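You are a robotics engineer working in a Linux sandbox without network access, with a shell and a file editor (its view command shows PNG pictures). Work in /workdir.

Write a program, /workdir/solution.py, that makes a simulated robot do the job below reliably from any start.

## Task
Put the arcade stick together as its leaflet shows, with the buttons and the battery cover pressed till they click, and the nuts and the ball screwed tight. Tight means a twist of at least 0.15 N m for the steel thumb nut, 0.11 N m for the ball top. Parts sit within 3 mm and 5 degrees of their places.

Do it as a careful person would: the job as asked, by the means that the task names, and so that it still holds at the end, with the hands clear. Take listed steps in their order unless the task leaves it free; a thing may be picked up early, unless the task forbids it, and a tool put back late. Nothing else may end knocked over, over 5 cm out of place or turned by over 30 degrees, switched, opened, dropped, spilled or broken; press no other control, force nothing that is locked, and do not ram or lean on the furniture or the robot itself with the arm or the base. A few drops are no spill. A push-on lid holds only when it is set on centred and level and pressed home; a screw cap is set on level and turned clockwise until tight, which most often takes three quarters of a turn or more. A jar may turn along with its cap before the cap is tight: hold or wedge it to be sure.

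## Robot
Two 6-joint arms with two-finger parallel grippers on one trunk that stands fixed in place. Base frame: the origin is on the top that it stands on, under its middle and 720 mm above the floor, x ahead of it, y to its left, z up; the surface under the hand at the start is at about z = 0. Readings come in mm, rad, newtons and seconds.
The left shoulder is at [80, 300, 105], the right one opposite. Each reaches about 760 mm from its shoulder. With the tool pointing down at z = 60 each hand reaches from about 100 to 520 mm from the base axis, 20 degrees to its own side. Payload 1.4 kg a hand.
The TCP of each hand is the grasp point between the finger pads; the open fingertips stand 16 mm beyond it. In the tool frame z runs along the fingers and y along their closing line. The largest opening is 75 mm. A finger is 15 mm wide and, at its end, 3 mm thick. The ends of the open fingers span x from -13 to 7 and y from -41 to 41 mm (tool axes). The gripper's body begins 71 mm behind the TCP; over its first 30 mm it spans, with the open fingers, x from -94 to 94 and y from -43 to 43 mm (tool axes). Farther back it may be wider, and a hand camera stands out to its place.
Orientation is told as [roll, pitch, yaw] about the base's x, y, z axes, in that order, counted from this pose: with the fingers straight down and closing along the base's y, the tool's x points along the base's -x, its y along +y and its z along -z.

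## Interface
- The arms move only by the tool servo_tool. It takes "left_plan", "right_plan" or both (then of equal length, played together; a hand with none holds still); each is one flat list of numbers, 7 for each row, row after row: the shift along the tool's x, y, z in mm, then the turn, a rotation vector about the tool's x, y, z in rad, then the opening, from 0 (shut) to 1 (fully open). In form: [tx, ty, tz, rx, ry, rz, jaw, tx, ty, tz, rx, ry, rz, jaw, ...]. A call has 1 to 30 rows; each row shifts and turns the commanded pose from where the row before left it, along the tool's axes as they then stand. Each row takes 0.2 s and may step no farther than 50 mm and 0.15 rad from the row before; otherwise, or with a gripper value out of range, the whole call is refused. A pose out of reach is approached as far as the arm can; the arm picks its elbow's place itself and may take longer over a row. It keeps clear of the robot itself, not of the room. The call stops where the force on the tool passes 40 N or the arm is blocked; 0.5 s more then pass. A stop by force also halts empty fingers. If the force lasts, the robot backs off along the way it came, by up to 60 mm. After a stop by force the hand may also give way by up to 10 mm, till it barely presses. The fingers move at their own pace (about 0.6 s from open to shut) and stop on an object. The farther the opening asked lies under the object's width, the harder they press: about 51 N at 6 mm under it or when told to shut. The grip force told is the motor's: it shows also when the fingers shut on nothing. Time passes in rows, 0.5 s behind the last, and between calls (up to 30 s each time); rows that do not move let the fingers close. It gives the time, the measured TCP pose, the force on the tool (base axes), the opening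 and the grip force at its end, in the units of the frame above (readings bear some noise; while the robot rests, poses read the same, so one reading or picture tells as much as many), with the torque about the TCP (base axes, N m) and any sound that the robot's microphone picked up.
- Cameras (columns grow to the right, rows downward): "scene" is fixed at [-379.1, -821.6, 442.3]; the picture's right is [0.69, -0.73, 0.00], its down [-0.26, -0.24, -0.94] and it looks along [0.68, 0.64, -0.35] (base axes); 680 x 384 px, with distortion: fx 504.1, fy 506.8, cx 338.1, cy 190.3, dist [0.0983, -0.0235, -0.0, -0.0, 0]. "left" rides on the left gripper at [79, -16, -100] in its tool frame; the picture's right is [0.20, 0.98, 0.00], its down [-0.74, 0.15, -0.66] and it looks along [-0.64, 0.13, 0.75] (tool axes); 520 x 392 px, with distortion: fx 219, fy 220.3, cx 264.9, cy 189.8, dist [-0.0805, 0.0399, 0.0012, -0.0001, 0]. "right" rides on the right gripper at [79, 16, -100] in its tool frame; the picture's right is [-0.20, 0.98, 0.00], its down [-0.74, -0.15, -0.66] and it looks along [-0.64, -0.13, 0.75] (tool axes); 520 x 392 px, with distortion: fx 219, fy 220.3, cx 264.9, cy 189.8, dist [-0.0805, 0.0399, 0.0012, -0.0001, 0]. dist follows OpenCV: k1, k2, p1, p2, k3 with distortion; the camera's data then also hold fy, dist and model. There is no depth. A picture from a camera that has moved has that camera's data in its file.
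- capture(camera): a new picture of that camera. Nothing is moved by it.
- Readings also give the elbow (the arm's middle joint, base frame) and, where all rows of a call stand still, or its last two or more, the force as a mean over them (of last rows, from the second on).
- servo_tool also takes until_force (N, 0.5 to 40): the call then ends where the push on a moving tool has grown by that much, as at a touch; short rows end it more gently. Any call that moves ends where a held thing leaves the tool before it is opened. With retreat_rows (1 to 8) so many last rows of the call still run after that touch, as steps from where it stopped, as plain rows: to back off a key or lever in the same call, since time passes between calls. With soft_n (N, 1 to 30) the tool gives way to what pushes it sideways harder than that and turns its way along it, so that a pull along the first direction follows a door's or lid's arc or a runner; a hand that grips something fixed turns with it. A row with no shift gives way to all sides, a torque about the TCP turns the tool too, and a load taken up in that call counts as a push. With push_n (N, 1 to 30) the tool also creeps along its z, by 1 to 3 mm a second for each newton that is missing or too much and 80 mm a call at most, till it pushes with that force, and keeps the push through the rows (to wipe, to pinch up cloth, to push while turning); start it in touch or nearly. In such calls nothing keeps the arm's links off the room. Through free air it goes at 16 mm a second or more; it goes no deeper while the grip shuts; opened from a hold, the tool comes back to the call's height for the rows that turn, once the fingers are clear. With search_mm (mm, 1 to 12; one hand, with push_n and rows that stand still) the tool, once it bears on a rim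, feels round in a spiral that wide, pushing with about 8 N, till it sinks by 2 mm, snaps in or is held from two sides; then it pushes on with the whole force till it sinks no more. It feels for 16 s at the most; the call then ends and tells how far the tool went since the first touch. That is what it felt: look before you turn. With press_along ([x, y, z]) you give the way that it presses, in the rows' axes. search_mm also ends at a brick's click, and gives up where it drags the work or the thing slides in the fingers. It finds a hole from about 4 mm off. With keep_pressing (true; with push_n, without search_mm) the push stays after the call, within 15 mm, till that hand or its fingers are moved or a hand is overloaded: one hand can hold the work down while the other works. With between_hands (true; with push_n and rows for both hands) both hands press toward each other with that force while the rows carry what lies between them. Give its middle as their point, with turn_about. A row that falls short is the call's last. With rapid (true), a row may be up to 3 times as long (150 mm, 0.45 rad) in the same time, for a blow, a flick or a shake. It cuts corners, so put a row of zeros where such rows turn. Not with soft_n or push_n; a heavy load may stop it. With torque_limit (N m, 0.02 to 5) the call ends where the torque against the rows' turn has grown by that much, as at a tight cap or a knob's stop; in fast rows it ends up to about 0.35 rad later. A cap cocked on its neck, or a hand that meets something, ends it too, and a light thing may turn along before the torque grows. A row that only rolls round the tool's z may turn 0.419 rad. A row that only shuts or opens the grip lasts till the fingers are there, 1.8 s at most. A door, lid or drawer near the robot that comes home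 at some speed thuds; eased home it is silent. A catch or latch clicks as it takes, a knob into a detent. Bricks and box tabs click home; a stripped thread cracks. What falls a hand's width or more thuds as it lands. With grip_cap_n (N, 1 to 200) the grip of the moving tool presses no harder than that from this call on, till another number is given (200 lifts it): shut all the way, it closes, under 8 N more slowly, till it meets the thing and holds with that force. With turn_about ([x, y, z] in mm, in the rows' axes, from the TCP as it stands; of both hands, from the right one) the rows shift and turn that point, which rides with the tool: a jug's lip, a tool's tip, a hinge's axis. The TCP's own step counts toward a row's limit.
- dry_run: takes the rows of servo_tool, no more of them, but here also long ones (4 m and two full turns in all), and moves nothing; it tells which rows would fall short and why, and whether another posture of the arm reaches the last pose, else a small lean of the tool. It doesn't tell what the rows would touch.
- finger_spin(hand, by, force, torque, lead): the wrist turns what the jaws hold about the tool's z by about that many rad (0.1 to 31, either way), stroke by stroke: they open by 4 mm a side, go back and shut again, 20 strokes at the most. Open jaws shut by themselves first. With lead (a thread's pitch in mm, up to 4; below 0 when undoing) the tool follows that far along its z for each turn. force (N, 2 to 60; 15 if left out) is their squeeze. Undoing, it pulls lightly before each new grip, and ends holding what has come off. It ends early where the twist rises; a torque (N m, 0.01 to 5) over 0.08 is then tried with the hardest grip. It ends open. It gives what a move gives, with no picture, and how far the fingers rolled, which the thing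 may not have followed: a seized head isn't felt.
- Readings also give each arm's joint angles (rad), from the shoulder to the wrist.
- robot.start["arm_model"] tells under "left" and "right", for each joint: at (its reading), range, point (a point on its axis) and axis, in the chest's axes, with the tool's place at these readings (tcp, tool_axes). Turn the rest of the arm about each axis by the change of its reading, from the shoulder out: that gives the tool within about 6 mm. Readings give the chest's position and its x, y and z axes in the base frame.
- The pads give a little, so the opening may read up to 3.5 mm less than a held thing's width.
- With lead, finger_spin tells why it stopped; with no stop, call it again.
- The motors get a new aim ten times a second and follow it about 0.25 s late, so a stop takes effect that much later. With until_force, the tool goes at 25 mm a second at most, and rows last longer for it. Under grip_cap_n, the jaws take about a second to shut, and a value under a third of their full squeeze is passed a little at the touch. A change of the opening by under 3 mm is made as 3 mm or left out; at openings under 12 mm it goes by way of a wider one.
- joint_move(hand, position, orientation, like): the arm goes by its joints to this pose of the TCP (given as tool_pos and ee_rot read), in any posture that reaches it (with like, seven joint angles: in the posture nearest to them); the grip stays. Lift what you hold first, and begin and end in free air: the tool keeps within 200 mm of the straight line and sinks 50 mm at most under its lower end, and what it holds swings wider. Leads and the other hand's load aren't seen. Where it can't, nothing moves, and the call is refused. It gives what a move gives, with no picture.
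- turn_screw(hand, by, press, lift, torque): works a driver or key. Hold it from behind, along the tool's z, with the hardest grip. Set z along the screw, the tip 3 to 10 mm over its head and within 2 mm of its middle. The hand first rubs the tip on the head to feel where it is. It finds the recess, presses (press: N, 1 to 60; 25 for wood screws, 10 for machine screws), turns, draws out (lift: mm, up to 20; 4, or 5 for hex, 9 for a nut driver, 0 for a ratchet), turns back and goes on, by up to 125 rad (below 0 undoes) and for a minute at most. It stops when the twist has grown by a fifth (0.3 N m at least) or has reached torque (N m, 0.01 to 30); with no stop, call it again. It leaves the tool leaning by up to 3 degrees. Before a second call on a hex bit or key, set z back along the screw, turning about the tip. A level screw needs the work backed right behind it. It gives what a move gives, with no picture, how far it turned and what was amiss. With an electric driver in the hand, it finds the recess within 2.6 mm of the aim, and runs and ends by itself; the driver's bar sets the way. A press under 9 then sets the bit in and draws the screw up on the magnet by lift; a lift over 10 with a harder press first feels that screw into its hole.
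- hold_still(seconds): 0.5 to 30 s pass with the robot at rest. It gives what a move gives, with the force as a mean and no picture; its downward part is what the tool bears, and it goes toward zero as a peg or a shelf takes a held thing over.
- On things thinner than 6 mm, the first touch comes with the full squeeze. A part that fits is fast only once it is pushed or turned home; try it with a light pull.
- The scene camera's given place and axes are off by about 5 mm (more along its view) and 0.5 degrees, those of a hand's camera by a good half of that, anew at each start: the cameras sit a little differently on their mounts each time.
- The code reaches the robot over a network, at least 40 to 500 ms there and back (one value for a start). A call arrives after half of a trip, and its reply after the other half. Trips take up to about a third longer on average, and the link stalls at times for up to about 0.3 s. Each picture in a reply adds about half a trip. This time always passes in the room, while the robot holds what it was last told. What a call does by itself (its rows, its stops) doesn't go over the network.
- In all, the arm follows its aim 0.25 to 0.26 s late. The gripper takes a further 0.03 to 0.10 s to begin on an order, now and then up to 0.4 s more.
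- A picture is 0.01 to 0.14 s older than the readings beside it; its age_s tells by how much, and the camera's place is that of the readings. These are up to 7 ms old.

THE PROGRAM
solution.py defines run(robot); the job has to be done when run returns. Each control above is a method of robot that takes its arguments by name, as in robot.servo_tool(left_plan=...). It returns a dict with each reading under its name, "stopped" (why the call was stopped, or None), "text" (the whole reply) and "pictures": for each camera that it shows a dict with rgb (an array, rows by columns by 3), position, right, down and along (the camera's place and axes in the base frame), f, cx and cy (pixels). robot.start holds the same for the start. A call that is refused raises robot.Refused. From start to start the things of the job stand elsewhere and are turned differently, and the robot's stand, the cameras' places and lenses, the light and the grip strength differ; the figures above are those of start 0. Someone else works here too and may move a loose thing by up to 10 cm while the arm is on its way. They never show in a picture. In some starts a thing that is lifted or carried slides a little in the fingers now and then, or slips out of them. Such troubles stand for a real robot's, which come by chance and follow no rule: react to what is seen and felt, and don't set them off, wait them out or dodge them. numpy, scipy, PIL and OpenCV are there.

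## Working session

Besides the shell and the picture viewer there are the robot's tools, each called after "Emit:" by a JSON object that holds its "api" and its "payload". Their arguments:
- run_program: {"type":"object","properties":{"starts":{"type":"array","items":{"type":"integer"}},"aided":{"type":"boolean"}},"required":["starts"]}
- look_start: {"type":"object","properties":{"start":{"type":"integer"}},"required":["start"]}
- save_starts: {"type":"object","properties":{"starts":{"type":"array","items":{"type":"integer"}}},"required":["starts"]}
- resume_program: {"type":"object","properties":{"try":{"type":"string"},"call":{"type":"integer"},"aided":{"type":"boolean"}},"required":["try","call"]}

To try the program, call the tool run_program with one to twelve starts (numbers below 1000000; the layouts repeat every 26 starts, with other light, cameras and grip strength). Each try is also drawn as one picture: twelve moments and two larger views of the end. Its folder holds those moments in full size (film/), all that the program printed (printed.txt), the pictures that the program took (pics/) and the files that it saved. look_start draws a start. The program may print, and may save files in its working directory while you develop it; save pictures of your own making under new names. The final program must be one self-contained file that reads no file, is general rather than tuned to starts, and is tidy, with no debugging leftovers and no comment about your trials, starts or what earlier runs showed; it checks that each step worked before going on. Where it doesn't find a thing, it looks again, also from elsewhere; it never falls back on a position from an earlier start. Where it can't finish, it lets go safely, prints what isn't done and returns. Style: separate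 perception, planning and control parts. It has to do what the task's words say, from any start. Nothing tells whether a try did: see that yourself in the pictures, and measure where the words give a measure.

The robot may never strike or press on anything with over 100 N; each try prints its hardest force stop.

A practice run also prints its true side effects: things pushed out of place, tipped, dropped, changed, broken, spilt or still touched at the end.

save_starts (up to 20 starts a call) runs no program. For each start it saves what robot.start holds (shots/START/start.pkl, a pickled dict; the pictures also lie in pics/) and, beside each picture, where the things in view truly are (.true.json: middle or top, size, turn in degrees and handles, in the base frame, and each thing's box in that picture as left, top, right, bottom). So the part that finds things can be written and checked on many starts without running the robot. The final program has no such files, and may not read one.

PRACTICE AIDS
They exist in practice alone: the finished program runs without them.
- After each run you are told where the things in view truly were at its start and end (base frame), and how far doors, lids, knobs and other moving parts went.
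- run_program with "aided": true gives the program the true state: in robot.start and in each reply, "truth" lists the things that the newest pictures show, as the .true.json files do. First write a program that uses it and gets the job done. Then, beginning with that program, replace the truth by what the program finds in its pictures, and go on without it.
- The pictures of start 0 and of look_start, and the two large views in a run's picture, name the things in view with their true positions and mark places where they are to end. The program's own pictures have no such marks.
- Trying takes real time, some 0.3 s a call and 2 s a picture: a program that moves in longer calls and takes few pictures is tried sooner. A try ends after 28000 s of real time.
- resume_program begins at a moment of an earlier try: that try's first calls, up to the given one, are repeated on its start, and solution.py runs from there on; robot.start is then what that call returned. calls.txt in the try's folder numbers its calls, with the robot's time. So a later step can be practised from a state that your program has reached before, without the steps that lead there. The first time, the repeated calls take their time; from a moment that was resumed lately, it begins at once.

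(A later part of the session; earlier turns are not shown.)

```bash
cd /workdir && cat src/55_hand.py
```

```text
class Hand:
    """Takes the tool through poses of the world, and feels what it meets."""
    SQUEEZE = 40.0
    TIGHT = 0.32    # N m; about twice what the task asks, since the joints' friction shows in the reading

    def __init__(self, arm, planner):
        self.arm, self.planner, self.held = arm, planner, None

    def shoot(self):
        return Shot(self.arm.capture(), self.arm.stance, self.held)

    def go(self, poses, **options):
        """Tells whether the move was ended by the torque limit."""
        joints = [self.arm.calibration.joints(pose) for pose in poses]
        if min(map(joint_room, joints)) < 0:
            raise Trouble("a place is out of reach")
        return self._check(self.arm.move(joints, **options))

    def _check(self, stopped):
        if self.held and ("left the tool" in (stopped or "") or self.arm.width < 0.5 * self.held.kind.grip_widths[0]):
            name, self.held = self.held.kind.name, None
            raise Lost(f"the {name} slipped out of the fingers")
        if stopped and "torque" not in stopped:
            raise Trouble(f"the arm was stopped ({stopped})")
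        return bool(stopped)

    def travel(self, goal, **options):
        self.go(self.planner.route(self.arm.tool, goal), **options)

    def withdraw(self):
        with suppress(Trouble):
            self.go(self.planner.way_out(self.arm.tool))

    def glide(self, goal, pace=12.0, **options):
        """Goes along a straight line."""
        start = self.arm.tool
        step = step_of(inverse(start) @ goal)
        parts = int(max(np.linalg.norm(step[:3]) / 12, np.linalg.norm(step[3:]) / 0.12)) + 1
        self.go([start @ nudge(step * (i + 1) / parts) for i in range(parts)], pace=pace, **options)

    def rise(self, by, **options):
        self.go([self.planner.raised(self.arm.tool, self.arm.tool[2, 3] + by * share) for share in (0.3, 0.6, 1.0)],
                pace=12.0, **options)

    def miss(self, goal):
        """How far the fingertips are beside and above where they should be."""
        x, y, z = carry(self.arm.tool, [0, 0, FINGER_TIP]) - carry(goal, [0, 0, FINGER_TIP])
        return np.hypot(x, y), z

    def settle(self, goal, beside, above, tries=4, **options):
        """Goes to a pose, and again till the fingertips are that near to it."""
        self.glide(goal, 8.0, **options)
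        for _ in range(tries):
            if (np.abs(self.miss(goal)) < (beside, above)).all():
                break
            self.glide(goal, 3.0)

    def shut(self, kind, grasp, squeeze=SQUEEZE):
        """Tells whether the fingers met something as wide as that part."""
        self.arm.grip(0, grip_cap_n=squeeze)
        return -3.5 - 25 * kind.skew(grasp) < self.arm.width - kind.width(grasp) < 1.5 + 8 * kind.skew(grasp)

    def take_hold(self, thing):
        self.arm.grip(0, grip_cap_n=self.SQUEEZE)
        self.held = Thing(thing.kind, inverse(self.arm.tool) @ thing.pose)

    def let_go(self, margin=10.0):
        """Takes the load off the part and opens."""
        self.held = None
        self.arm.relax()
        self.arm.grip(self.arm.width + margin)

    def feel_in(self, inside):
        """Lowers the held part to just under a pose; tells whether it got there."""
        self.glide(shift(z=-4.5) @ inside, 4.0, touching=True)
        if 0 <= self.miss(inside)[1] < 2.5:
            self.press(6)
        return self.miss(inside)[1] < 0

    def comes_off(self):
        """Pulls lightly at the held part; tells whether it rose, or else has caught on a thread."""
        goal = shift(z=8) @ self.arm.tool
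        self.glide(goal, 4.0, touching=True)
        if self.miss(goal)[1] > -6 or self.arm.force[2] > -2.5:
            return True
        self.arm.relax()
        return False

    def press(self, force):
        self._check(self.arm.move([self.arm.joints], push=force))

    def rolled(self, middle):
        return step_of(inverse(middle) @ self.arm.tool)[5]

    def roll(self, middle, angle, **options):
        """Turns about the axis of a pose, till the tool stands so far clockwise of it."""
        now = self.rolled(middle)
        return self.go([middle @ turn(2, a) for a in np.linspace(now, angle, int(abs(angle - now) / 0.13) + 2)[1:]],
                       **options)

    def turn_till_tight(self, kind, middle, half, most):
        """Screws a part down stroke by stroke, and then in small steps; gives the turns after which it was tight."""
        drag, turned, stiff = [0.05], 0.0, False
        if abs(self.rolled(middle)) > half:
            self.travel(shift(z=kind.rise + 12) @ middle @ turn(2, -half))
            self.settle(shift(z=kind.rise + 8) @ middle @ turn(2, -half), 1.5, 2.5)
        while turned < 2 * np.pi * most:
            self.roll(shift(z=1) @ middle, -half)
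            self.settle(middle @ turn(2, -half), 1.5, 1.2, 2)
            if not self.shut(kind, middle, 200.0 if stiff else 25.0):
                raise Trouble(f"the {kind.name} is not on its thread")
            if stiff:
                for angle in np.arange(4, 46, 3.5) * DEG:
                    self.go([middle @ turn(2, angle - half)], touching=True)
                    if self.arm.twist - np.median(drag) > self.TIGHT:
                        self.let_go(8.0)
                        return turned / (2 * np.pi)
                stiff = False
            else:
                stiff = self.roll(shift(z=-1) @ middle, half, touching=True, torque_limit=0.12)
                drag += [] if stiff else [self.arm.twist]
            turned += self.rolled(middle) + half
            self.let_go(8.0)
        return np.inf
```

```bash
cd /workdir && cat src/36_scene.py src/35_fallen.py
```

```text
class Scene:
    """What the hand's camera has shown of the case, the parts and the rest of the table."""
    FAIR_FIT, GOOD_FIT, SURE_FIT = 0.62, 0.73, 0.85
    CASE_SHIFT = spread([1.5, 1.5, 0.01], [0.01, 0.01, 0.5])

    def __init__(self, calibration):
        self.calibration = calibration
        self.loose, self.mounted = [], []
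        self.clutter, self.bare, self.first_views = np.zeros((0, 3)), [], []

    def fixtures(self, case):
        """The solids that stand on the case, with their poses in the world."""
        return [(stud, case) for stud in CASE_STUDS] + [solid for thing in self.mounted for solid in thing.solids(case)]

    def standing(self, but=None):
        """The solids of the case, of what is on it and of the loose parts, with their poses in the world."""
        case = self.calibration.case()
        loose = [solid for thing in self.loose if thing is not but for solid in thing.solids()]
        return [(CASE_BODY, case)] + self.fixtures(case) + loose

    def view(self, shot, solids=None):
        """A shot's view, hidden by the hand and the given solids, or else by the case with what is on it."""
        if solids is None:
            solids = [(CASE_BODY, self.calibration.case())] + self.fixtures(self.calibration.case())
        tool = self.calibration.tool(shot.stance.joints, shot.stance.drive)
        hand = [(piece, tool @ pose) for piece, pose in hand_pieces(shot.stance.width)]
        held = shot.held.solids(tool) if shot.held else []
        return View(shot.picture, tool @ self.calibration.seat(), [*hand, *held, *solids])

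    # ------------------------------------------------------------------ the hand and the case

    def see_fingers(self, shot):
        """Learns the camera's seat on the hand from the outline of the empty fingers."""
        def clear(points):
            x, y, z = points.T
            apart_from_other = (shot.stance.width > 10) | (np.abs(y) > 1.2 + 0.12 * np.maximum(0, -z - 5)) & (x > 0)
            return (np.abs(z - FINGER_SECTIONS[1][0]) > 0.2) & (z > -50) & (x > -32) & apart_from_other
        calibration = self.calibration
        covariance = calibration.covariance[calibration.SEAT, calibration.SEAT] + calibration.TOOL_NOISE
        fit = shot.picture.fit(finger(-1, shot.stance.width) + finger(1, shot.stance.width),
                               inverse(calibration.seat()), covariance, (), 6.0, clear)
        if fit.support > 0.5:
            calibration.add_finger_view(fit)

    def _fit_case(self, shot, seen, covariance, reach):
        """Fits the case's marks, from and to a pose in the camera's frame."""
        view = self.view(shot, ())
        blockers = view.blockers + [(piece, pose, 1.0) for piece, pose in self.fixtures(seen)]
        return shot.picture.fit(CASE_MARKS, seen, covariance, blockers, reach)

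    def _case_by_rings(self, shot):
        """Fits the case with no regard to where it last stood; None if too few rings show."""
        view = self.view(shot, ())
        rough, known, found = ring_pattern(view)
        if len(known) < 3:
            return None
        pixels, guess = shot.picture.pixels(carry(view.back, found)), view.back @ rough
        covariance = self.calibration.view_noise(shot.stance, rough) + spread([20, 20, 0.01], [0.01, 0.01, 10])
        prior = np.linalg.cholesky(np.linalg.inv(covariance)).T

        def misfit(step):
            return np.r_[(shot.picture.pixels(carry(guess @ nudge(step), known)) - pixels).ravel(), prior @ step]
        seen = guess @ nudge(least_squares(misfit, np.zeros(6), loss="soft_l1", x_scale="jac").x)
        for reach in (8.0, 3.0):
            fit = self._fit_case(shot, seen, covariance, reach)
            seen = fit.pose
        return fit if fit.seen > 100 and fit.support > 0.6 else None

    def see_case(self, shot):
        """Learns from the case in a picture; gives its pose as seen from there, or None if it is not seen."""
        calibration, fit = self.calibration, None
        if calibration.knows_case:
            expected, covariance = calibration.case_in_view(shot.stance)
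            fit = self._fit_case(shot, expected, covariance + self.CASE_SHIFT, 8.0)
            if fit.seen < 40:
                return None
        if fit is None or fit.support < 0.6:
            fit = self._case_by_rings(shot)
            if fit is None:
                return None
        if calibration.knows_case:
            moved = step_of(inverse(expected) @ fit.pose)[[0, 1, 5]]
            leeway = 3 * np.sqrt(np.diag(covariance))[[0, 1, 5]] + [1.5, 1.5, 0.6 * DEG]
        if not calibration.knows_case or (np.abs(moved) > leeway).any():
            calibration.add_case_place(calibration.camera(shot.stance) @ fit.pose)
        calibration.add_view(shot.stance, fit)
        return calibration.camera(shot.stance) @ fit.pose

    # ------------------------------------------------------------------ loose parts

    def known(self, kind):
        return [thing for thing in self.loose if thing.kind is kind]

    def among_others(self, thing, views):
        """The views, hidden also by the loose parts round a thing."""
        others = [solid for other in self.loose if other is not thing and apart(other.pose, thing.pose) < 120
                  for solid in other.solids()]
        return [view.behind(others) for view in views]

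    def vacant(self, place):
        """Whether a part may lie at a place: on the arm's share of the table, and not within anything known."""
        spot = place.pose[:2, 3]
        in_clutter = np.linalg.norm(self.clutter[:, :2] - spot, axis=1).min(initial=np.inf) < 8
        return (TABLE_SIDES[0] < spot[1] < TABLE_SIDES[1] and np.linalg.norm(spot - ARM_FOOT[:2]) < 600
                and (np.abs(spot - ARM_FOOT[:2]) > FOOT_PLATE).any() and not in_clutter
                and not any(thing.covers(place) for thing in self.loose))

    def candidates(self, kind, views):
        """What shows whole and might be a part of a kind that stands on the table; the likeliest first."""
        places = filter(self.vacant, likely_places(kind, views))
        return filter(None, (examine(place, self.among_others(place, views), share=0.85) for place in places))

    def take_stock(self, shots, kinds, least):
        """Checks the known parts that show, and looks for missing ones that fit at least so well.

        Of look-alikes the best fit wins. The joystick unit comes first, as its plate's ends look like the cover."""
        views = [self.view(shot) for shot in shots]
        for thing in list(self.loose):
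            again = examine(thing, self.among_others(thing, views), 0.2)
            if again and again.score > self.FAIR_FIT:
                thing.pose = again.pose
            elif again and again.score < 0.5:
                self.loose.remove(thing)
        missing = Counter(kinds) - Counter(thing.kind for thing in self.loose)
        found = [thing for kind, count in missing.items() for thing in islice(self.candidates(kind, views), count + 4)]
        for thing in sorted(found, key=lambda thing: (thing.kind is not JOYSTICK, -thing.score)):
            if thing.score > least and missing[thing.kind] and self.vacant(thing):
                missing[thing.kind] -= 1
                self.loose.append(thing)

    def dismiss(self, thing):
        """Forgets a part that the fingers did not find, and takes nothing that shows there for one again."""
        self.loose.remove(thing)
        self.clutter = np.vstack([self.clutter, thing.pose[:3, 3]])

    def map_clutter(self, shots):
        """Notes bare patches of the table, and takes what hides a wide one for a slope that rises away from the arm."""
        self.first_views = [self.view(shot, self.standing()) for shot in shots]
        layers = [view.from_above("wood", 0.0) for view in self.first_views]
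        seen = sum(weight for _, weight in layers) > 0
        bare = np.any([shown * weight > 0.04 for shown, weight in layers], 0)
        roomy = cv2.blur(bare.astype(np.float32), (21, 21)) > 0.97
        self.bare = [at for at in CELLS[::8, ::8][roomy[::8, ::8]] if at[1] > TABLE_SIDES[0] + 50]
        own_foot = (np.abs(CELLS - ARM_FOOT[:2]) < FOOT_PLATE + 35).all(-1)
        covered = cv2.morphologyEx((seen & ~bare & ~own_foot).astype(np.uint8), cv2.MORPH_CLOSE, np.ones((3, 3)))
        covered = cv2.morphologyEx(covered, cv2.MORPH_OPEN, np.ones((15, 15)))
        height = np.zeros(covered.shape)
        for i in range(1, len(height)):
            height[i] = covered[i] * (height[i - 1] + 2.1 * CELL)
        cells, height = CELLS[::2, ::4].reshape(-1, 2), height[::2, ::4].ravel()
        self.clutter = np.vstack([np.c_[cells, np.full(len(cells), z)][height >= z] for z in np.arange(5, 260, 15.0)])

    # ------------------------------------------------------------------ a part that has fallen

    def traces(self, kind, shots, lost_at):
        """Places on the table and on the case where such a part may have come to lie; the likeliest first."""
        views, to_case = [self.view(shot, self.standing()) for shot in shots], inverse(self.calibration.case())
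        found = [patch for floor in (0.0, CASE_TOP) for patch in new_patches(kind, views, self.first_views, floor)
                 if (np.abs((to_case @ patch.pose)[:2, 3]) < CASE_HALF).all() == (floor > 0)
                 and self.vacant(patch) and patch.pose[0, 3] > ARM_FOOT[0] + FOOT_PLATE[0]]
        found.sort(key=lambda patch: np.hypot(apart(patch.pose, lost_at), 100) / patch.score)
        return [patch.pose for patch in found]

    def see_fallen(self, kind, shots, place):
        """The part as it lies near a place, or None if it is not there."""
        views = [self.view(shot, self.standing()) for shot in shots]
        thing = Sighting(kind, views).near(place)
        if thing.stands:
            thing = examine(Thing(kind, thing.upright_on(place[2, 3])), views)
        return thing if thing and thing.score > self.GOOD_FIT else None

    # ------------------------------------------------------------------ the part in the hand

    def see_grasped(self, shot, thing):
        """The part in the tool's frame, from a picture in which it is gripped and still stands on the table."""
        fit = self.view(shot).fit_standing(thing.kind, thing.pose, upright_spread(thing.kind, 2.0, 2.0, 0.2), 4.0)
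        tool = self.calibration.tool(shot.stance.joints, shot.stance.drive)
        return Thing(thing.kind, inverse(tool) @ fit.pose, fit.support)

    def see_held(self, shot):
        """The held part again. It may have sunk in the fingers or, less likely, have swung in them."""
        held, tool = shot.held, self.calibration.tool(shot.stance.joints, shot.stance.drive)
        view, to_part = self.view(shot, ()), adjoint(inverse(held.pose))

        def fitted(covariance, reach, doubt):
            pose = tool @ held.pose
            for window in (reach, 2.0):
                fit = view.fit(held.kind.pieces, pose, covariance, window)
                pose = fit.pose
            return Thing(held.kind, inverse(tool) @ pose, fit.support - doubt)
        best = max(fitted(spread([0.1, 0.1, 1.0], 0.1), 2.5, 0.0), fitted(spread([0.1, 0.1, 5.0], 0.1), 12.0, 0.1),
                   fitted(to_part @ spread([2.0, 0.3, 4.0], [0.5, 5.0, 0.5]) @ to_part.T, 16.0, 0.2),
                   key=lambda thing: thing.score)
        return best if best.score > 0.68 and np.linalg.norm((best.pose - held.pose)[:3, 3]) > 1.0 else held

    def see_mounted(self, shot, case, thing, mm):
        """A part on the case, fitted to a picture that shows the case at the given pose."""
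        view = self.view(shot, [(CASE_BODY, case @ shift(z=-1.0))] + self.fixtures(case))
        fit = view.fit(thing.kind.pieces, case @ thing.pose, upright_spread(thing.kind, mm, mm, 0.1), 3.0)
        return Thing(thing.kind, inverse(case) @ fit.pose, fit.support)


class Sighting:
    """Finds the pose of a part that may lie any way up, from several views of it."""
    SHIFTS = np.array([(x, y, 0.0) for x, y in product(range(-28, 29, 2), repeat=2) if np.hypot(x, y) < 29])
    VIEW_NOISE = spread(0.5, 0.5)

    def __init__(self, kind, views):
        self.kind, self.views = kind, views
        self.skin = np.vstack([piece.skin for piece in kind.solids])
        self.dark = np.concatenate([np.full(len(piece.skin), piece.dark) for piece in kind.solids])
        self.paints = [cv2.merge([cv2.GaussianBlur(view.picture.painted(paint) / np.float32(255), (0, 0), 1.5)
                                  for paint in (kind.paint, "black")]) for view in views]

    def _lying(self, place):
        """The part every way up, with its lowest point on the floor of a place."""
        for tilt, spin in product(np.arange(0, 181, 15) * DEG, (0, np.pi / 2) if self.kind.period else (0,)):
            count = 24 if self.kind.period else int(1.5 + 23 * np.sin(tilt))
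            pose = self.kind.resting(turn(1, tilt) @ turn(2, spin))
            yield from place @ turn(2, np.arange(count) * 2 * np.pi / count) @ pose

    def _likeness(self, pose, shifts):
        """How well paints and edges speak for a pose, at each of some shifts."""
        def shifted(points):
            return view.picture.pixels(carry(view.back @ pose, points) + (shifts @ view.camera[:3, :3])[:, None])
        total = np.zeros(len(shifts))
        for view, paints in zip(self.views, self.paints):
            eye = carry(inverse(pose), view.camera[:3, 3])
            turned_away = np.any([piece.hides(eye, self.skin, -0.15) for piece in self.kind.solids], 0)
            shown = np.flatnonzero(~turned_away & (view.sight(carry(pose, self.skin))[1] > 0))
            rim, _, normals = view.picture.outline(self.kind.pieces, view.back @ pose, view.blockers)
            if len(shown) and len(rim):
                some, few = shown[::1 + len(shown) // 40], slice(None, None, 1 + len(rim) // 40)
                own, black = cv2.split(view.picture.sample(paints, shifted(self.skin[some])))
                paint = np.where(self.dark[some], black, own).mean(1)
                edges = view.picture.edge_strength(shifted(rim[few]), normals[few])
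                in_sight = view.sight(carry(pose, [0, 0, self.kind.height / 2]) + shifts)[1] > 0
                total += in_sight * (len(shown) * (paint - 0.5) + len(rim) * (edges - 0.3))
        return total

    def _refined(self, pose):
        """The part laid on the edges of all views, and the weight of what speaks for it; upright counts more."""
        to_foot = adjoint(shift(z=self.kind.height / 2))
        covariance = to_foot @ spread(1.5, 5.0) @ to_foot.T
        for view in self.views * 2:
            covariance = covariance + self.VIEW_NOISE
            fit = view.fit(self.kind.pieces, pose, covariance, 3.0)
            pose, covariance = fit.pose, np.linalg.inv(np.linalg.inv(covariance) + fit.information)
        fits = [view.fit(self.kind.pieces, pose, 2 * self.VIEW_NOISE, 2.0) for view in self.views]
        seen = sum(fit.seen for fit in fits)
        thing = Thing(self.kind, pose, sum(fit.seen * fit.support for fit in fits) / (seen + 5))
        weight = seen * (thing.score - 0.6) + 0.3 * self._likeness(pose, np.zeros((1, 3)))[0]
        return weight * (1.25 if thing.stands else 1.0), thing

    def near(self, place):
        """The part as it most likely lies near a place."""
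        scored = sorted(((self._likeness(pose, self.SHIFTS), pose) for pose in self._lying(place)),
                        key=lambda pair: -pair[0].max())
        guesses = [shift(*self.SHIFTS[scores.argmax()]) @ pose for scores, pose in scored]
        standing = next(pose for pose in guesses if tilt_of(pose) < DEG)
        return max(map(self._refined, guesses[:20] + [standing]), key=lambda pair: pair[0])[1]
```

```bash
cd /workdir && cat src/40_planner.py src/50_arm.py
```

```text
# ======================================================================== planning

TRAVEL_HEIGHT = 148.0
MOST_LEAN = 40 * DEG
DRAG = 70.0
RELOCATION = 20.0   # the cost of setting a part down elsewhere for a better grip
STRAIGHT_ELBOW = np.arctan2(FOREARM[1], FOREARM[0])
NEAR_FOOT, NEAR_TRUNK = 235.0, 62 * DEG     # the reach under which, and the bearing from which, the arm is cramped
ARM_BASE = np.vstack([*(block(*FOOT_PLATE, (0, z), ARM_FOOT[:2]).lid for z in (30, 60)),
                      *(lathe([(48, z)], ARM_FOOT[:2], sides=24).points for z in range(70, 165, 15))])

# The sweep over the table: bearing from the arm's foot (degrees), distance, and the hand's roll (degrees).
SWEEP = ((-28, 170, -62), (-15, 300, -55), (-22, 330, 10), (-30, 230, 25), (10, 200, 0),
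         (12, 325, 0), (40, 345, -20), (45, 320, 40), (58, 240, -35), (56, 225, 40))
# Views of the case: x and y from its middle, height, the hand's yaw and lean (degrees), and the opening.
CASE_VIEWS = ((-20, 90, 150, -40, 0, 75), (-50, -40, 165, 20, 0, 75), (-10, -110, 160, 70, 0, 0),
              (50, -10, 120, 100, 0, 40), (10, 0, 125, 0, 0, 0), (-30, -10, 130, 0, 25, 75),
              (-20, 10, 110, 20, 15, 0), (50, -10, 120, -70, 0, 75))


def bearing(tool):
    return np.arctan2(tool[1, 3] - ARM_FOOT[1], tool[0, 3] - ARM_FOOT[0])


def reach(tool):
    return apart(tool, shift(*ARM_FOOT))


def outward(tool, by):
    return shift(by * np.cos(bearing(tool)), by * np.sin(bearing(tool))) @ tool


def hand_pose(point, yaw, lean=0.0):
    """The tool at a point with the fingers down, leaned about their closing line toward the camera."""
    return upright(*point, yaw) @ turn(1, -lean) @ FINGERS_DOWN


def pinch_pose(point, depth, yaw, lean):
    """The tool with its pads on a point. However it leans, its fingertips end so far under that."""
    beyond = (depth - FINGER_SECTIONS[0][1] * abs(np.sin(lean))) / np.cos(lean)
    return hand_pose(point, yaw, lean) @ shift(z=beyond - FINGER_TIP)


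def grasp_pose(kind, yaw, lean=0.0):
    """The tool in a standing part's frame."""
    return pinch_pose((0, 0, kind.grip_height), kind.grip_depth, yaw, lean)


def poised(held):
    """The tool with its part resting at the origin, as nearly upright as the hand can lean."""
    grasp, lean = inverse(held.pose), np.arctan2(held.pose[0, 2], -held.pose[2, 2])
    excess = lean - np.clip(lean, -MOST_LEAN, MOST_LEAN)
    return held.kind.resting(nudge(np.r_[0, 0, 0, -excess * grasp[:3, 1]])) @ grasp


def leaned_over(tool):
    """The tool leaned as far the other way about the fingers' closing line."""
    return tool @ turn(1, 2 * np.arctan2(-tool[2, 0], -tool[2, 2]))


def shortfall(value, wanted, scale):
    return (max(0.0, wanted - value) / scale) ** 2


class Planner:
    """Chooses poses of the tool that the arm reaches with ease and that keep the hand off other things."""

    def __init__(self, scene, arm):
        self.scene, self.calibration, self.arm = scene, scene.calibration, arm

    # ------------------------------------------------------------------ judging a pose

    def strain(self, tool):
        """Grows toward the joints' limits and a straight elbow; infinite out of reach."""
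        joints = self.calibration.joints(tool)
        room, bend = joint_room(joints), joints[2] - STRAIGHT_ELBOW
        return np.inf if room < 0.04 or bend < 0.25 else shortfall(room, 0.2, 0.1) + shortfall(bend, 0.9, 0.2)

    def obstacles(self, near, but=None):
        """Points on all that stands round a place."""
        points = np.vstack([self.scene.clutter, *(carry(pose, piece.lid) for piece, pose in self.scene.standing(but))])
        return points[np.linalg.norm(points[:, :2] - near[:2, 3], axis=1) < 240]

    @staticmethod
    def clearance(tool, opening, obstacles):
        """How near the hand comes to anything that stands higher than its fingertips."""
        points = obstacles[obstacles[:, 2] > carry(tool, [0, 0, FINGER_TIP])[2] - 1]
        pieces = hand_pieces(opening) + [(CAMERA_MOUNT, np.eye(4)), (WRIST, np.eye(4))]
        return min(piece.distance(carry(inverse(tool @ pose), points)).min(initial=np.inf) for piece, pose in pieces)

    def foot_room(self, tool):
        """About how near the hand comes to its own arm's foot."""
        return self.clearance(tool, 50, ARM_BASE) if reach(tool) < NEAR_FOOT + 40 else np.inf

    def cost(self, tool, rise, opening, obstacles):
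        """Of working at a pose, which the tool must reach straight down from so much higher."""
        strain = max(self.strain(tool), self.strain(shift(z=rise) @ tool))
        clearance = self.clearance(tool, opening, obstacles) if strain < np.inf else -np.inf
        room = self.foot_room(tool) if clearance > -3 else -np.inf
        if room < -10:
            return np.inf
        roll = wrap(yaw_of(tool @ FINGERS_DOWN) - bearing(tool))
        return strain + 0.2 * roll ** 2 + shortfall(clearance, 14, 3.5) + shortfall(room, 20, 12)

    def cheapest(self, options, opening=lambda tool: None, depth=0.0):
        """Of (cost, pose) pairs, the best pose that the robot lets the tool reach and press so far down from."""
        for cost, tool in sorted(options, key=lambda option: option[0]):
            if cost == np.inf:
                break
            if reach(tool) > NEAR_FOOT and bearing(tool) < NEAR_TRUNK:
                return tool
            poses = self.route(self.arm.tool, tool) + [shift(z=-depth) @ outward(tool, -4)]
            joints = [self.calibration.joints(pose) for pose in poses]
            if min(map(joint_room, joints)) > 0 and self.arm.may_pass(joints, opening(tool)):
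                return tool
        raise Trouble("the hand finds no way to a place")

    # ------------------------------------------------------------------ getting about

    def raised(self, tool, height):
        """The tool at another height, leaned back as far as the arm needs; near its foot it may stay lower."""
        frame, room = upright(*tool[:3, 3], bearing(tool)), min(10.0, self.foot_room(tool)) - 2
        for z in np.arange(height, min(tool[2, 3], height - 45), -10):
            poses = (shift(z=z - tool[2, 3]) @ frame @ turn(1, -lean) @ inverse(frame) @ tool
                     for lean in np.arange(0, 50, 2) * DEG)
            pose = next((pose for pose in poses if self.strain(pose) < np.inf), None)
            if pose is not None and self.foot_room(pose) > room:
                return pose
        return tool

    def way_out(self, tool, wide=True):
        """Straight up to a safe height and, if it is to be wide, well away from the arm's foot."""
        heights = [*np.arange(tool[2, 3] + 20, TRAVEL_HEIGHT - 10, 30), max(TRAVEL_HEIGHT, tool[2, 3])]
        poses = [self.raised(tool, height) for height in heights]
        if wide and reach(tool) < NEAR_FOOT - 35:
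            poses.append(self.raised(outward(poses[-1], NEAR_FOOT - 25 - reach(tool)), heights[-1]))
        return poses

    def route(self, start, goal):
        """Up, across and down."""
        wide = apart(start, goal) > 25 or abs(wrap(yaw_of(start @ FINGERS_DOWN) - yaw_of(goal @ FINGERS_DOWN))) > 0.4
        return self.way_out(start, wide) + self.way_out(goal, wide)[::-1] + [goal]

    def sweep(self):
        poses = [hand_pose((upright(*ARM_FOOT[:2], 0, swing * DEG) @ [distance, 0, 155, 1])[:3], (swing + roll) * DEG)
                 for swing, distance, roll in SWEEP]
        return [self.raised(pose, pose[2, 3]) for pose in poses]

    def case_views(self):
        middle = self.calibration.case()[:2, 3]
        return [(self.raised(hand_pose((*middle + (x, y), z), yaw * DEG, lean * DEG), z), opening)
                for x, y, z, yaw, lean, opening in CASE_VIEWS]

    def views_of(self, place):
        """Up to four poses from which the camera looks at a place from different sides."""
        poses = [self.raised(upright(*place[:2, 3], TRAVEL_HEIGHT, bearing(place) + roll) @ shift(-30) @ FINGERS_DOWN,
                             TRAVEL_HEIGHT) for roll in np.arange(-105, 106, 35) * DEG]
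        poses = [pose for pose in poses if self.cost(pose, 0, 0, self.obstacles(pose)) < 15]
        return poses[::1 + len(poses) // 6][:4]

    # ------------------------------------------------------------------ handling parts

    def _placings(self, step, held):
        case, kind = self.calibration.case(), step.kind
        obstacles = self.obstacles(case @ shift(*step.place))
        tools = [case @ upright(*step.place, step.seat, yaw) @ inverse(held)
                 for yaw in np.arange(0, 2 * np.pi - 0.01, kind.period or 15 * DEG)]
        return [(self.cost(tool, step.entry - step.seat + 12, kind.width(inverse(held)) + 10, obstacles), tool)
                for tool in tools]

    def placing_cost(self, step, held):
        return np.inf if step.kind.awkward(inverse(held)) else min(cost for cost, _ in self._placings(step, held))

    def placing(self, step, held):
        """The part's best yaw on the case; held is its pose in the tool's frame."""
        tool = self.cheapest(self._placings(step, held), depth=22.0 if step.clicks else 8.0)
        return yaw_of(inverse(self.calibration.case()) @ tool @ held)

    def grasp(self, thing, step):
        """The best pose of the tool in a part's frame, for taking it up and for setting it in.

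        If need be it is an awkward one that only does to move the part elsewhere."""
        @cache
        def afterwards(yaw, lean):
            return min(self.placing_cost(step, inverse(grasp_pose(kind, yaw, lean))), RELOCATION)
        kind, obstacles, options = thing.kind, self.obstacles(thing.pose, thing), []
        ends = (0, -1, 1) if len(kind.grip_widths) > 1 and reach(thing.pose) < NEAR_FOOT else (0,)
        for lean, yaw, end in product(np.arange(-32, 41, 8) * DEG, np.arange(0, 360, 15) * DEG, ends):
            grasp = grasp_pose(kind, yaw, lean)
            grasp = shift(*end * kind.leeway(grasp)) @ grasp if end else grasp
            skew, opening = kind.skew(grasp), kind.opening(grasp)
            if skew < 35 * DEG and opening > kind.width(grasp) + 7:
                cost = self.cost(thing.pose @ grasp, kind.rise + 10, opening, obstacles)
                if cost < np.inf:
                    cost += 10 * skew + (RELOCATION + 1 if end else afterwards(yaw if kind.period else 0.0, lean))
                    options.append((cost + (lean / 0.3) ** 2 + 1.5 * (opening > 62), thing.pose @ grasp))
        back = inverse(thing.pose)
        return back @ self.cheapest(options, lambda tool: kind.opening(back @ tool))

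    def waist_grasp(self, thing):
        """The tool's pose and opening to take a fallen part square to its sides, as nearly from its top as can be."""
        def opening(tool):
            return min(np.ptp(corners @ tool[:3, 1]) + 14, FULL_OPENING)
        kind, obstacles, options = thing.kind, self.obstacles(thing.pose), []
        corners, waist = carry(thing.pose, kind.corners), carry(thing.pose, [0, 0, kind.waist])
        depth = min(9.0, waist[2] - corners[:, 2].min() - 2.5)
        for yaw, lean in product(np.arange(0, 360, 5) * DEG, np.linspace(-MOST_LEAN, MOST_LEAN, 9)):
            tool = pinch_pose(waist, depth, yaw, lean)
            grasp = inverse(thing.pose) @ tool
            askew = max(abs(grasp[2, 1]), np.abs(grasp[:2, 1]).min() if len(kind.grip_widths) > 1 else 0.0)
            if askew < 0.25:
                off_top = tilt_of(grasp @ FINGERS_DOWN)
                options.append((self.cost(tool, 45, opening(tool), obstacles) + 40 * askew + off_top / (4 * DEG), tool))
        tool = self.cheapest(options, opening)
        return tool, opening(tool)

    def drag(self, thing):
        """How shut fingertips, pressed on its top, slide a part into the open: the tool's first pose, and its shift."""
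        obstacles = self.obstacles(thing.pose, thing)
        around = np.vstack([obstacles, ARM_BASE]) * [1, 1, 0] + [0, 0, 1]

        def merit(way):
            poses = [shift(*share * way) @ thing.pose for share in np.linspace(0, 1, 7)]
            rooms = [min(piece.distance(carry(inverse(pose), around)).min() for piece in thing.kind.solids)
                     for pose in poses]
            return 4 * min(*rooms, 8) + min(rooms[-1], 40) - abs(reach(poses[-1]) - 300) / 2
        way = max((DRAG * turn(2, angle)[:2, 0] for angle in np.arange(0, 360, 7.5) * DEG), key=merit)
        top = carry(thing.pose, [0, 0, thing.kind.height])
        tools = [hand_pose(top, yaw, lean) @ shift(z=-FINGER_TIP)
                 for yaw, lean in product(np.arange(0, 360, 10) * DEG, np.arange(-32, 41, 8) * DEG)]
        options = [(sum(self.cost(shift(*share * way) @ tool, 15, 0, obstacles) for share in (0, 0.5, 1))
                    + (tilt_of(tool @ FINGERS_DOWN) / 0.15) ** 2, tool) for tool in tools]
        return self.cheapest(options, lambda _: 0, depth=10.0), way

    def parking(self, held):
        """The best pose of the tool for setting the held part down on a bare patch of the table.

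        A part that cannot be stood up in one go needs room to be taken again from the other side."""
        def cost(tool):
            uses = [tool] if tilt_of(pose @ held.pose) < DEG else [tool, leaned_over(tool)]
            return sum(self.cost(use, 20, self.arm.width + 14, obstacles) for use in uses)
        here, pose, options = self.arm.tool, poised(held), []
        for spot in (shift(*at) for at in self.scene.bare):
            obstacles = self.obstacles(spot)
            room = np.linalg.norm(obstacles[:, :2] - spot[:2, 3], axis=1).min(initial=np.inf) - held.kind.radius
            if room > 8 and 200 < reach(spot) < 430 and abs(bearing(spot)) < NEAR_TRUNK:
                extra = shortfall(room, 35, 12) + apart(spot, here) / 150
                options += [(cost(tool) + extra, tool) for tool in spot @ turn(2, np.arange(0, 360, 45) * DEG) @ pose]
        return self.cheapest(options)

    def stroke(self, kind, seat):
        """The widest turn that the hand can make round a screwed part: its middle pose, and half its angle."""
        obstacles, runs, pitch = self.obstacles(seat), [[]], 3.5 * DEG
        for roll in np.arange(126 * DEG, -127 * DEG, -pitch):
            tool = shift(*seat[:3, 3]) @ grasp_pose(kind, bearing(seat) + roll)
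            if (self.strain(tool) < 1.5 and self.foot_room(tool) > 15
                    and self.clearance(tool, kind.width(tool) + 8, obstacles) > 4):
                runs[-1].append(tool)
            else:
                runs.append([])
        run = max(runs, key=len)
        if len(run) < 15:
            raise Trouble(f"there is no room to turn the {kind.name}")
        return run[len(run) // 2], (len(run) - 1) // 2 * pitch


# ========================================================================= control

class Arm:
    """Moves the right arm by its joints, and makes up for their friction and softness."""
    DEAD_BAND = np.array([5, 10, 10, 9, 8, 6]) * 1e-3
    STIFFNESS = np.array([80, 80, 80, 10, 10, 10]) * 1e3

    def __init__(self, robot, calibration):
        self.robot, self.calibration = robot, calibration
        self.clicks, self.gains = 0, white_balance(robot.start["pictures"]["right"])
        self._take(robot.start)
        self.aim, self.opening = self.joints.copy(), min(self.width, FULL_OPENING)
        self.bias, self.dead_band = np.zeros(6), self.DEAD_BAND.copy()
        self.idle_force = 4.0   # what the force reads in free air

    def _take(self, reply):
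        self.reply, self.rests = reply, False
        self.joints, self.width = read_joints(reply), reply["right_width"]
        self.force, self.twist = np.array(reply["right_contact_force"], float), reply["right_wrist_torque"][2]
        self._listen(reply)

    def _listen(self, reply):
        self.clicks += "snap" in reply["text"]
        return reply

    @property
    def stance(self):
        return Stance(self.joints, np.clip((self.aim - self.bias - self.joints) / self.dead_band, -1, 1), self.width)

    @property
    def tool(self):
        return self.calibration.tool(self.joints, self.stance.drive)

    def _plan(self, aims):
        poses = tool_at(np.vstack([self.aim, *aims]))
        rows = np.c_[step_of(inverse(poses[:-1]) @ poses[1:]), np.full(len(aims), self.opening / FULL_OPENING)]
        return rows.round(6).ravel().tolist()

    def send(self, aims, opening=None, **options):
        """Plays one row for each aim; tells why it was stopped, if it was."""
        self.opening = self.opening if opening is None else float(np.clip(opening, 0, FULL_OPENING))
        for first in range(0, len(aims), 30):
            part = aims[first:first + 30]
            self._take(self.robot.servo_tool(right_plan=self._plan(part), **options))
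            self.aim = part[-1]
            stopped = self.reply["stopped"] or ("out of reach" if "out of reach" in self.reply["text"] else None)
            if stopped:
                self.aim, self.bias = self.joints.copy(), np.zeros(6)
                return stopped
        return None

    def may_pass(self, waypoints, opening=None):
        """Asks the robot whether the arm keeps clear of itself; it judges by the opening as that stands."""
        if opening is not None and abs(opening - self.opening) > 3:
            self.grip(opening)
        aims = [self.aim]
        for goal in waypoints:
            aims += list(np.linspace(aims[-1], goal + self.bias, int(np.abs(goal - aims[-1]).max() / 0.6) + 2)[1:])
        return "fall short" not in self.robot.dry_run(right_plan=self._plan(aims[1:][-30:]))["text"]

    @staticmethod
    def _between(start, end, pace):
        """Rows along a straight line of the joints, no more than the pace apart."""
        poses = tool_at(np.linspace(start, end, 9))
        steps = step_of(inverse(poses[:-1]) @ poses[1:])
        size = 8 * max(np.linalg.norm(steps[:, :3], axis=1).max() / pace,
                       np.linalg.norm(steps[:, 3:], axis=1).max() / 0.14)
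        return list(np.linspace(start, end, int(size) + 2)[1:])

    def _wind_up(self, joints, push):
        """How far the aim must lie beyond the joints for the tool to push down with a force."""
        return -push * jacobian(lambda q: tool_at(q)[2, 3], joints) / self.STIFFNESS

    def move(self, waypoints, opening=None, pace=40.0, push=0.0, touching=False, **options):
        """Goes through joint readings, and at the last of them pushes down with a force."""
        wanted, aims = self.joints, [self.aim]
        for goal in waypoints:
            start, way = wanted, np.clip((goal - wanted) / 0.003, -1, 1)
            for wanted in self._between(start, goal, pace):
                aims += self._between(aims[-1], wanted + self.bias + way * self.dead_band, 45.0)
        if push:
            aims += self._between(aims[-1], aims[-1] + self._wind_up(wanted, push), 8.0)
        before = self.joints
        stopped = self.send(aims[1:], opening, **options)
        if stopped or touching or push:
            return stopped
        self.rest()
        force, usual = np.linalg.norm(self.force), self.idle_force
        self.idle_force += 0.1 * (force - usual)
        if force > 8 + 2.5 * usual:
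            return "something is in the way"
        lag, moved = self.aim - self.joints, (self.joints - before) * way > 0.003
        surprise = moved * (lag - way * self.dead_band - self.bias)
        self.dead_band = np.clip(self.dead_band + 0.08 * surprise * way, 0.002, 0.04)
        self.bias = np.clip(self.bias + 0.45 * surprise, lag - 1.2 * self.dead_band, lag + 1.2 * self.dead_band)
        return None

    def rest(self):
        """Waits till the arm has stopped swaying."""
        for _ in range(6):
            if not self.rests:
                before = self.joints
                self._take(self.robot.hold_still(seconds=0.5))
                self.rests = np.abs(self.joints - before).max() < 0.002

    def relax(self):
        """Takes the load off whatever the tool bears on."""
        self.move([self.joints], touching=True)

    def grip(self, opening, **options):
        return self.send([self.aim], opening, **options)

    def capture(self):
        self.rest()
        return Picture(self._listen(self.robot.capture(camera="right"))["pictures"]["right"], self.gains)
```

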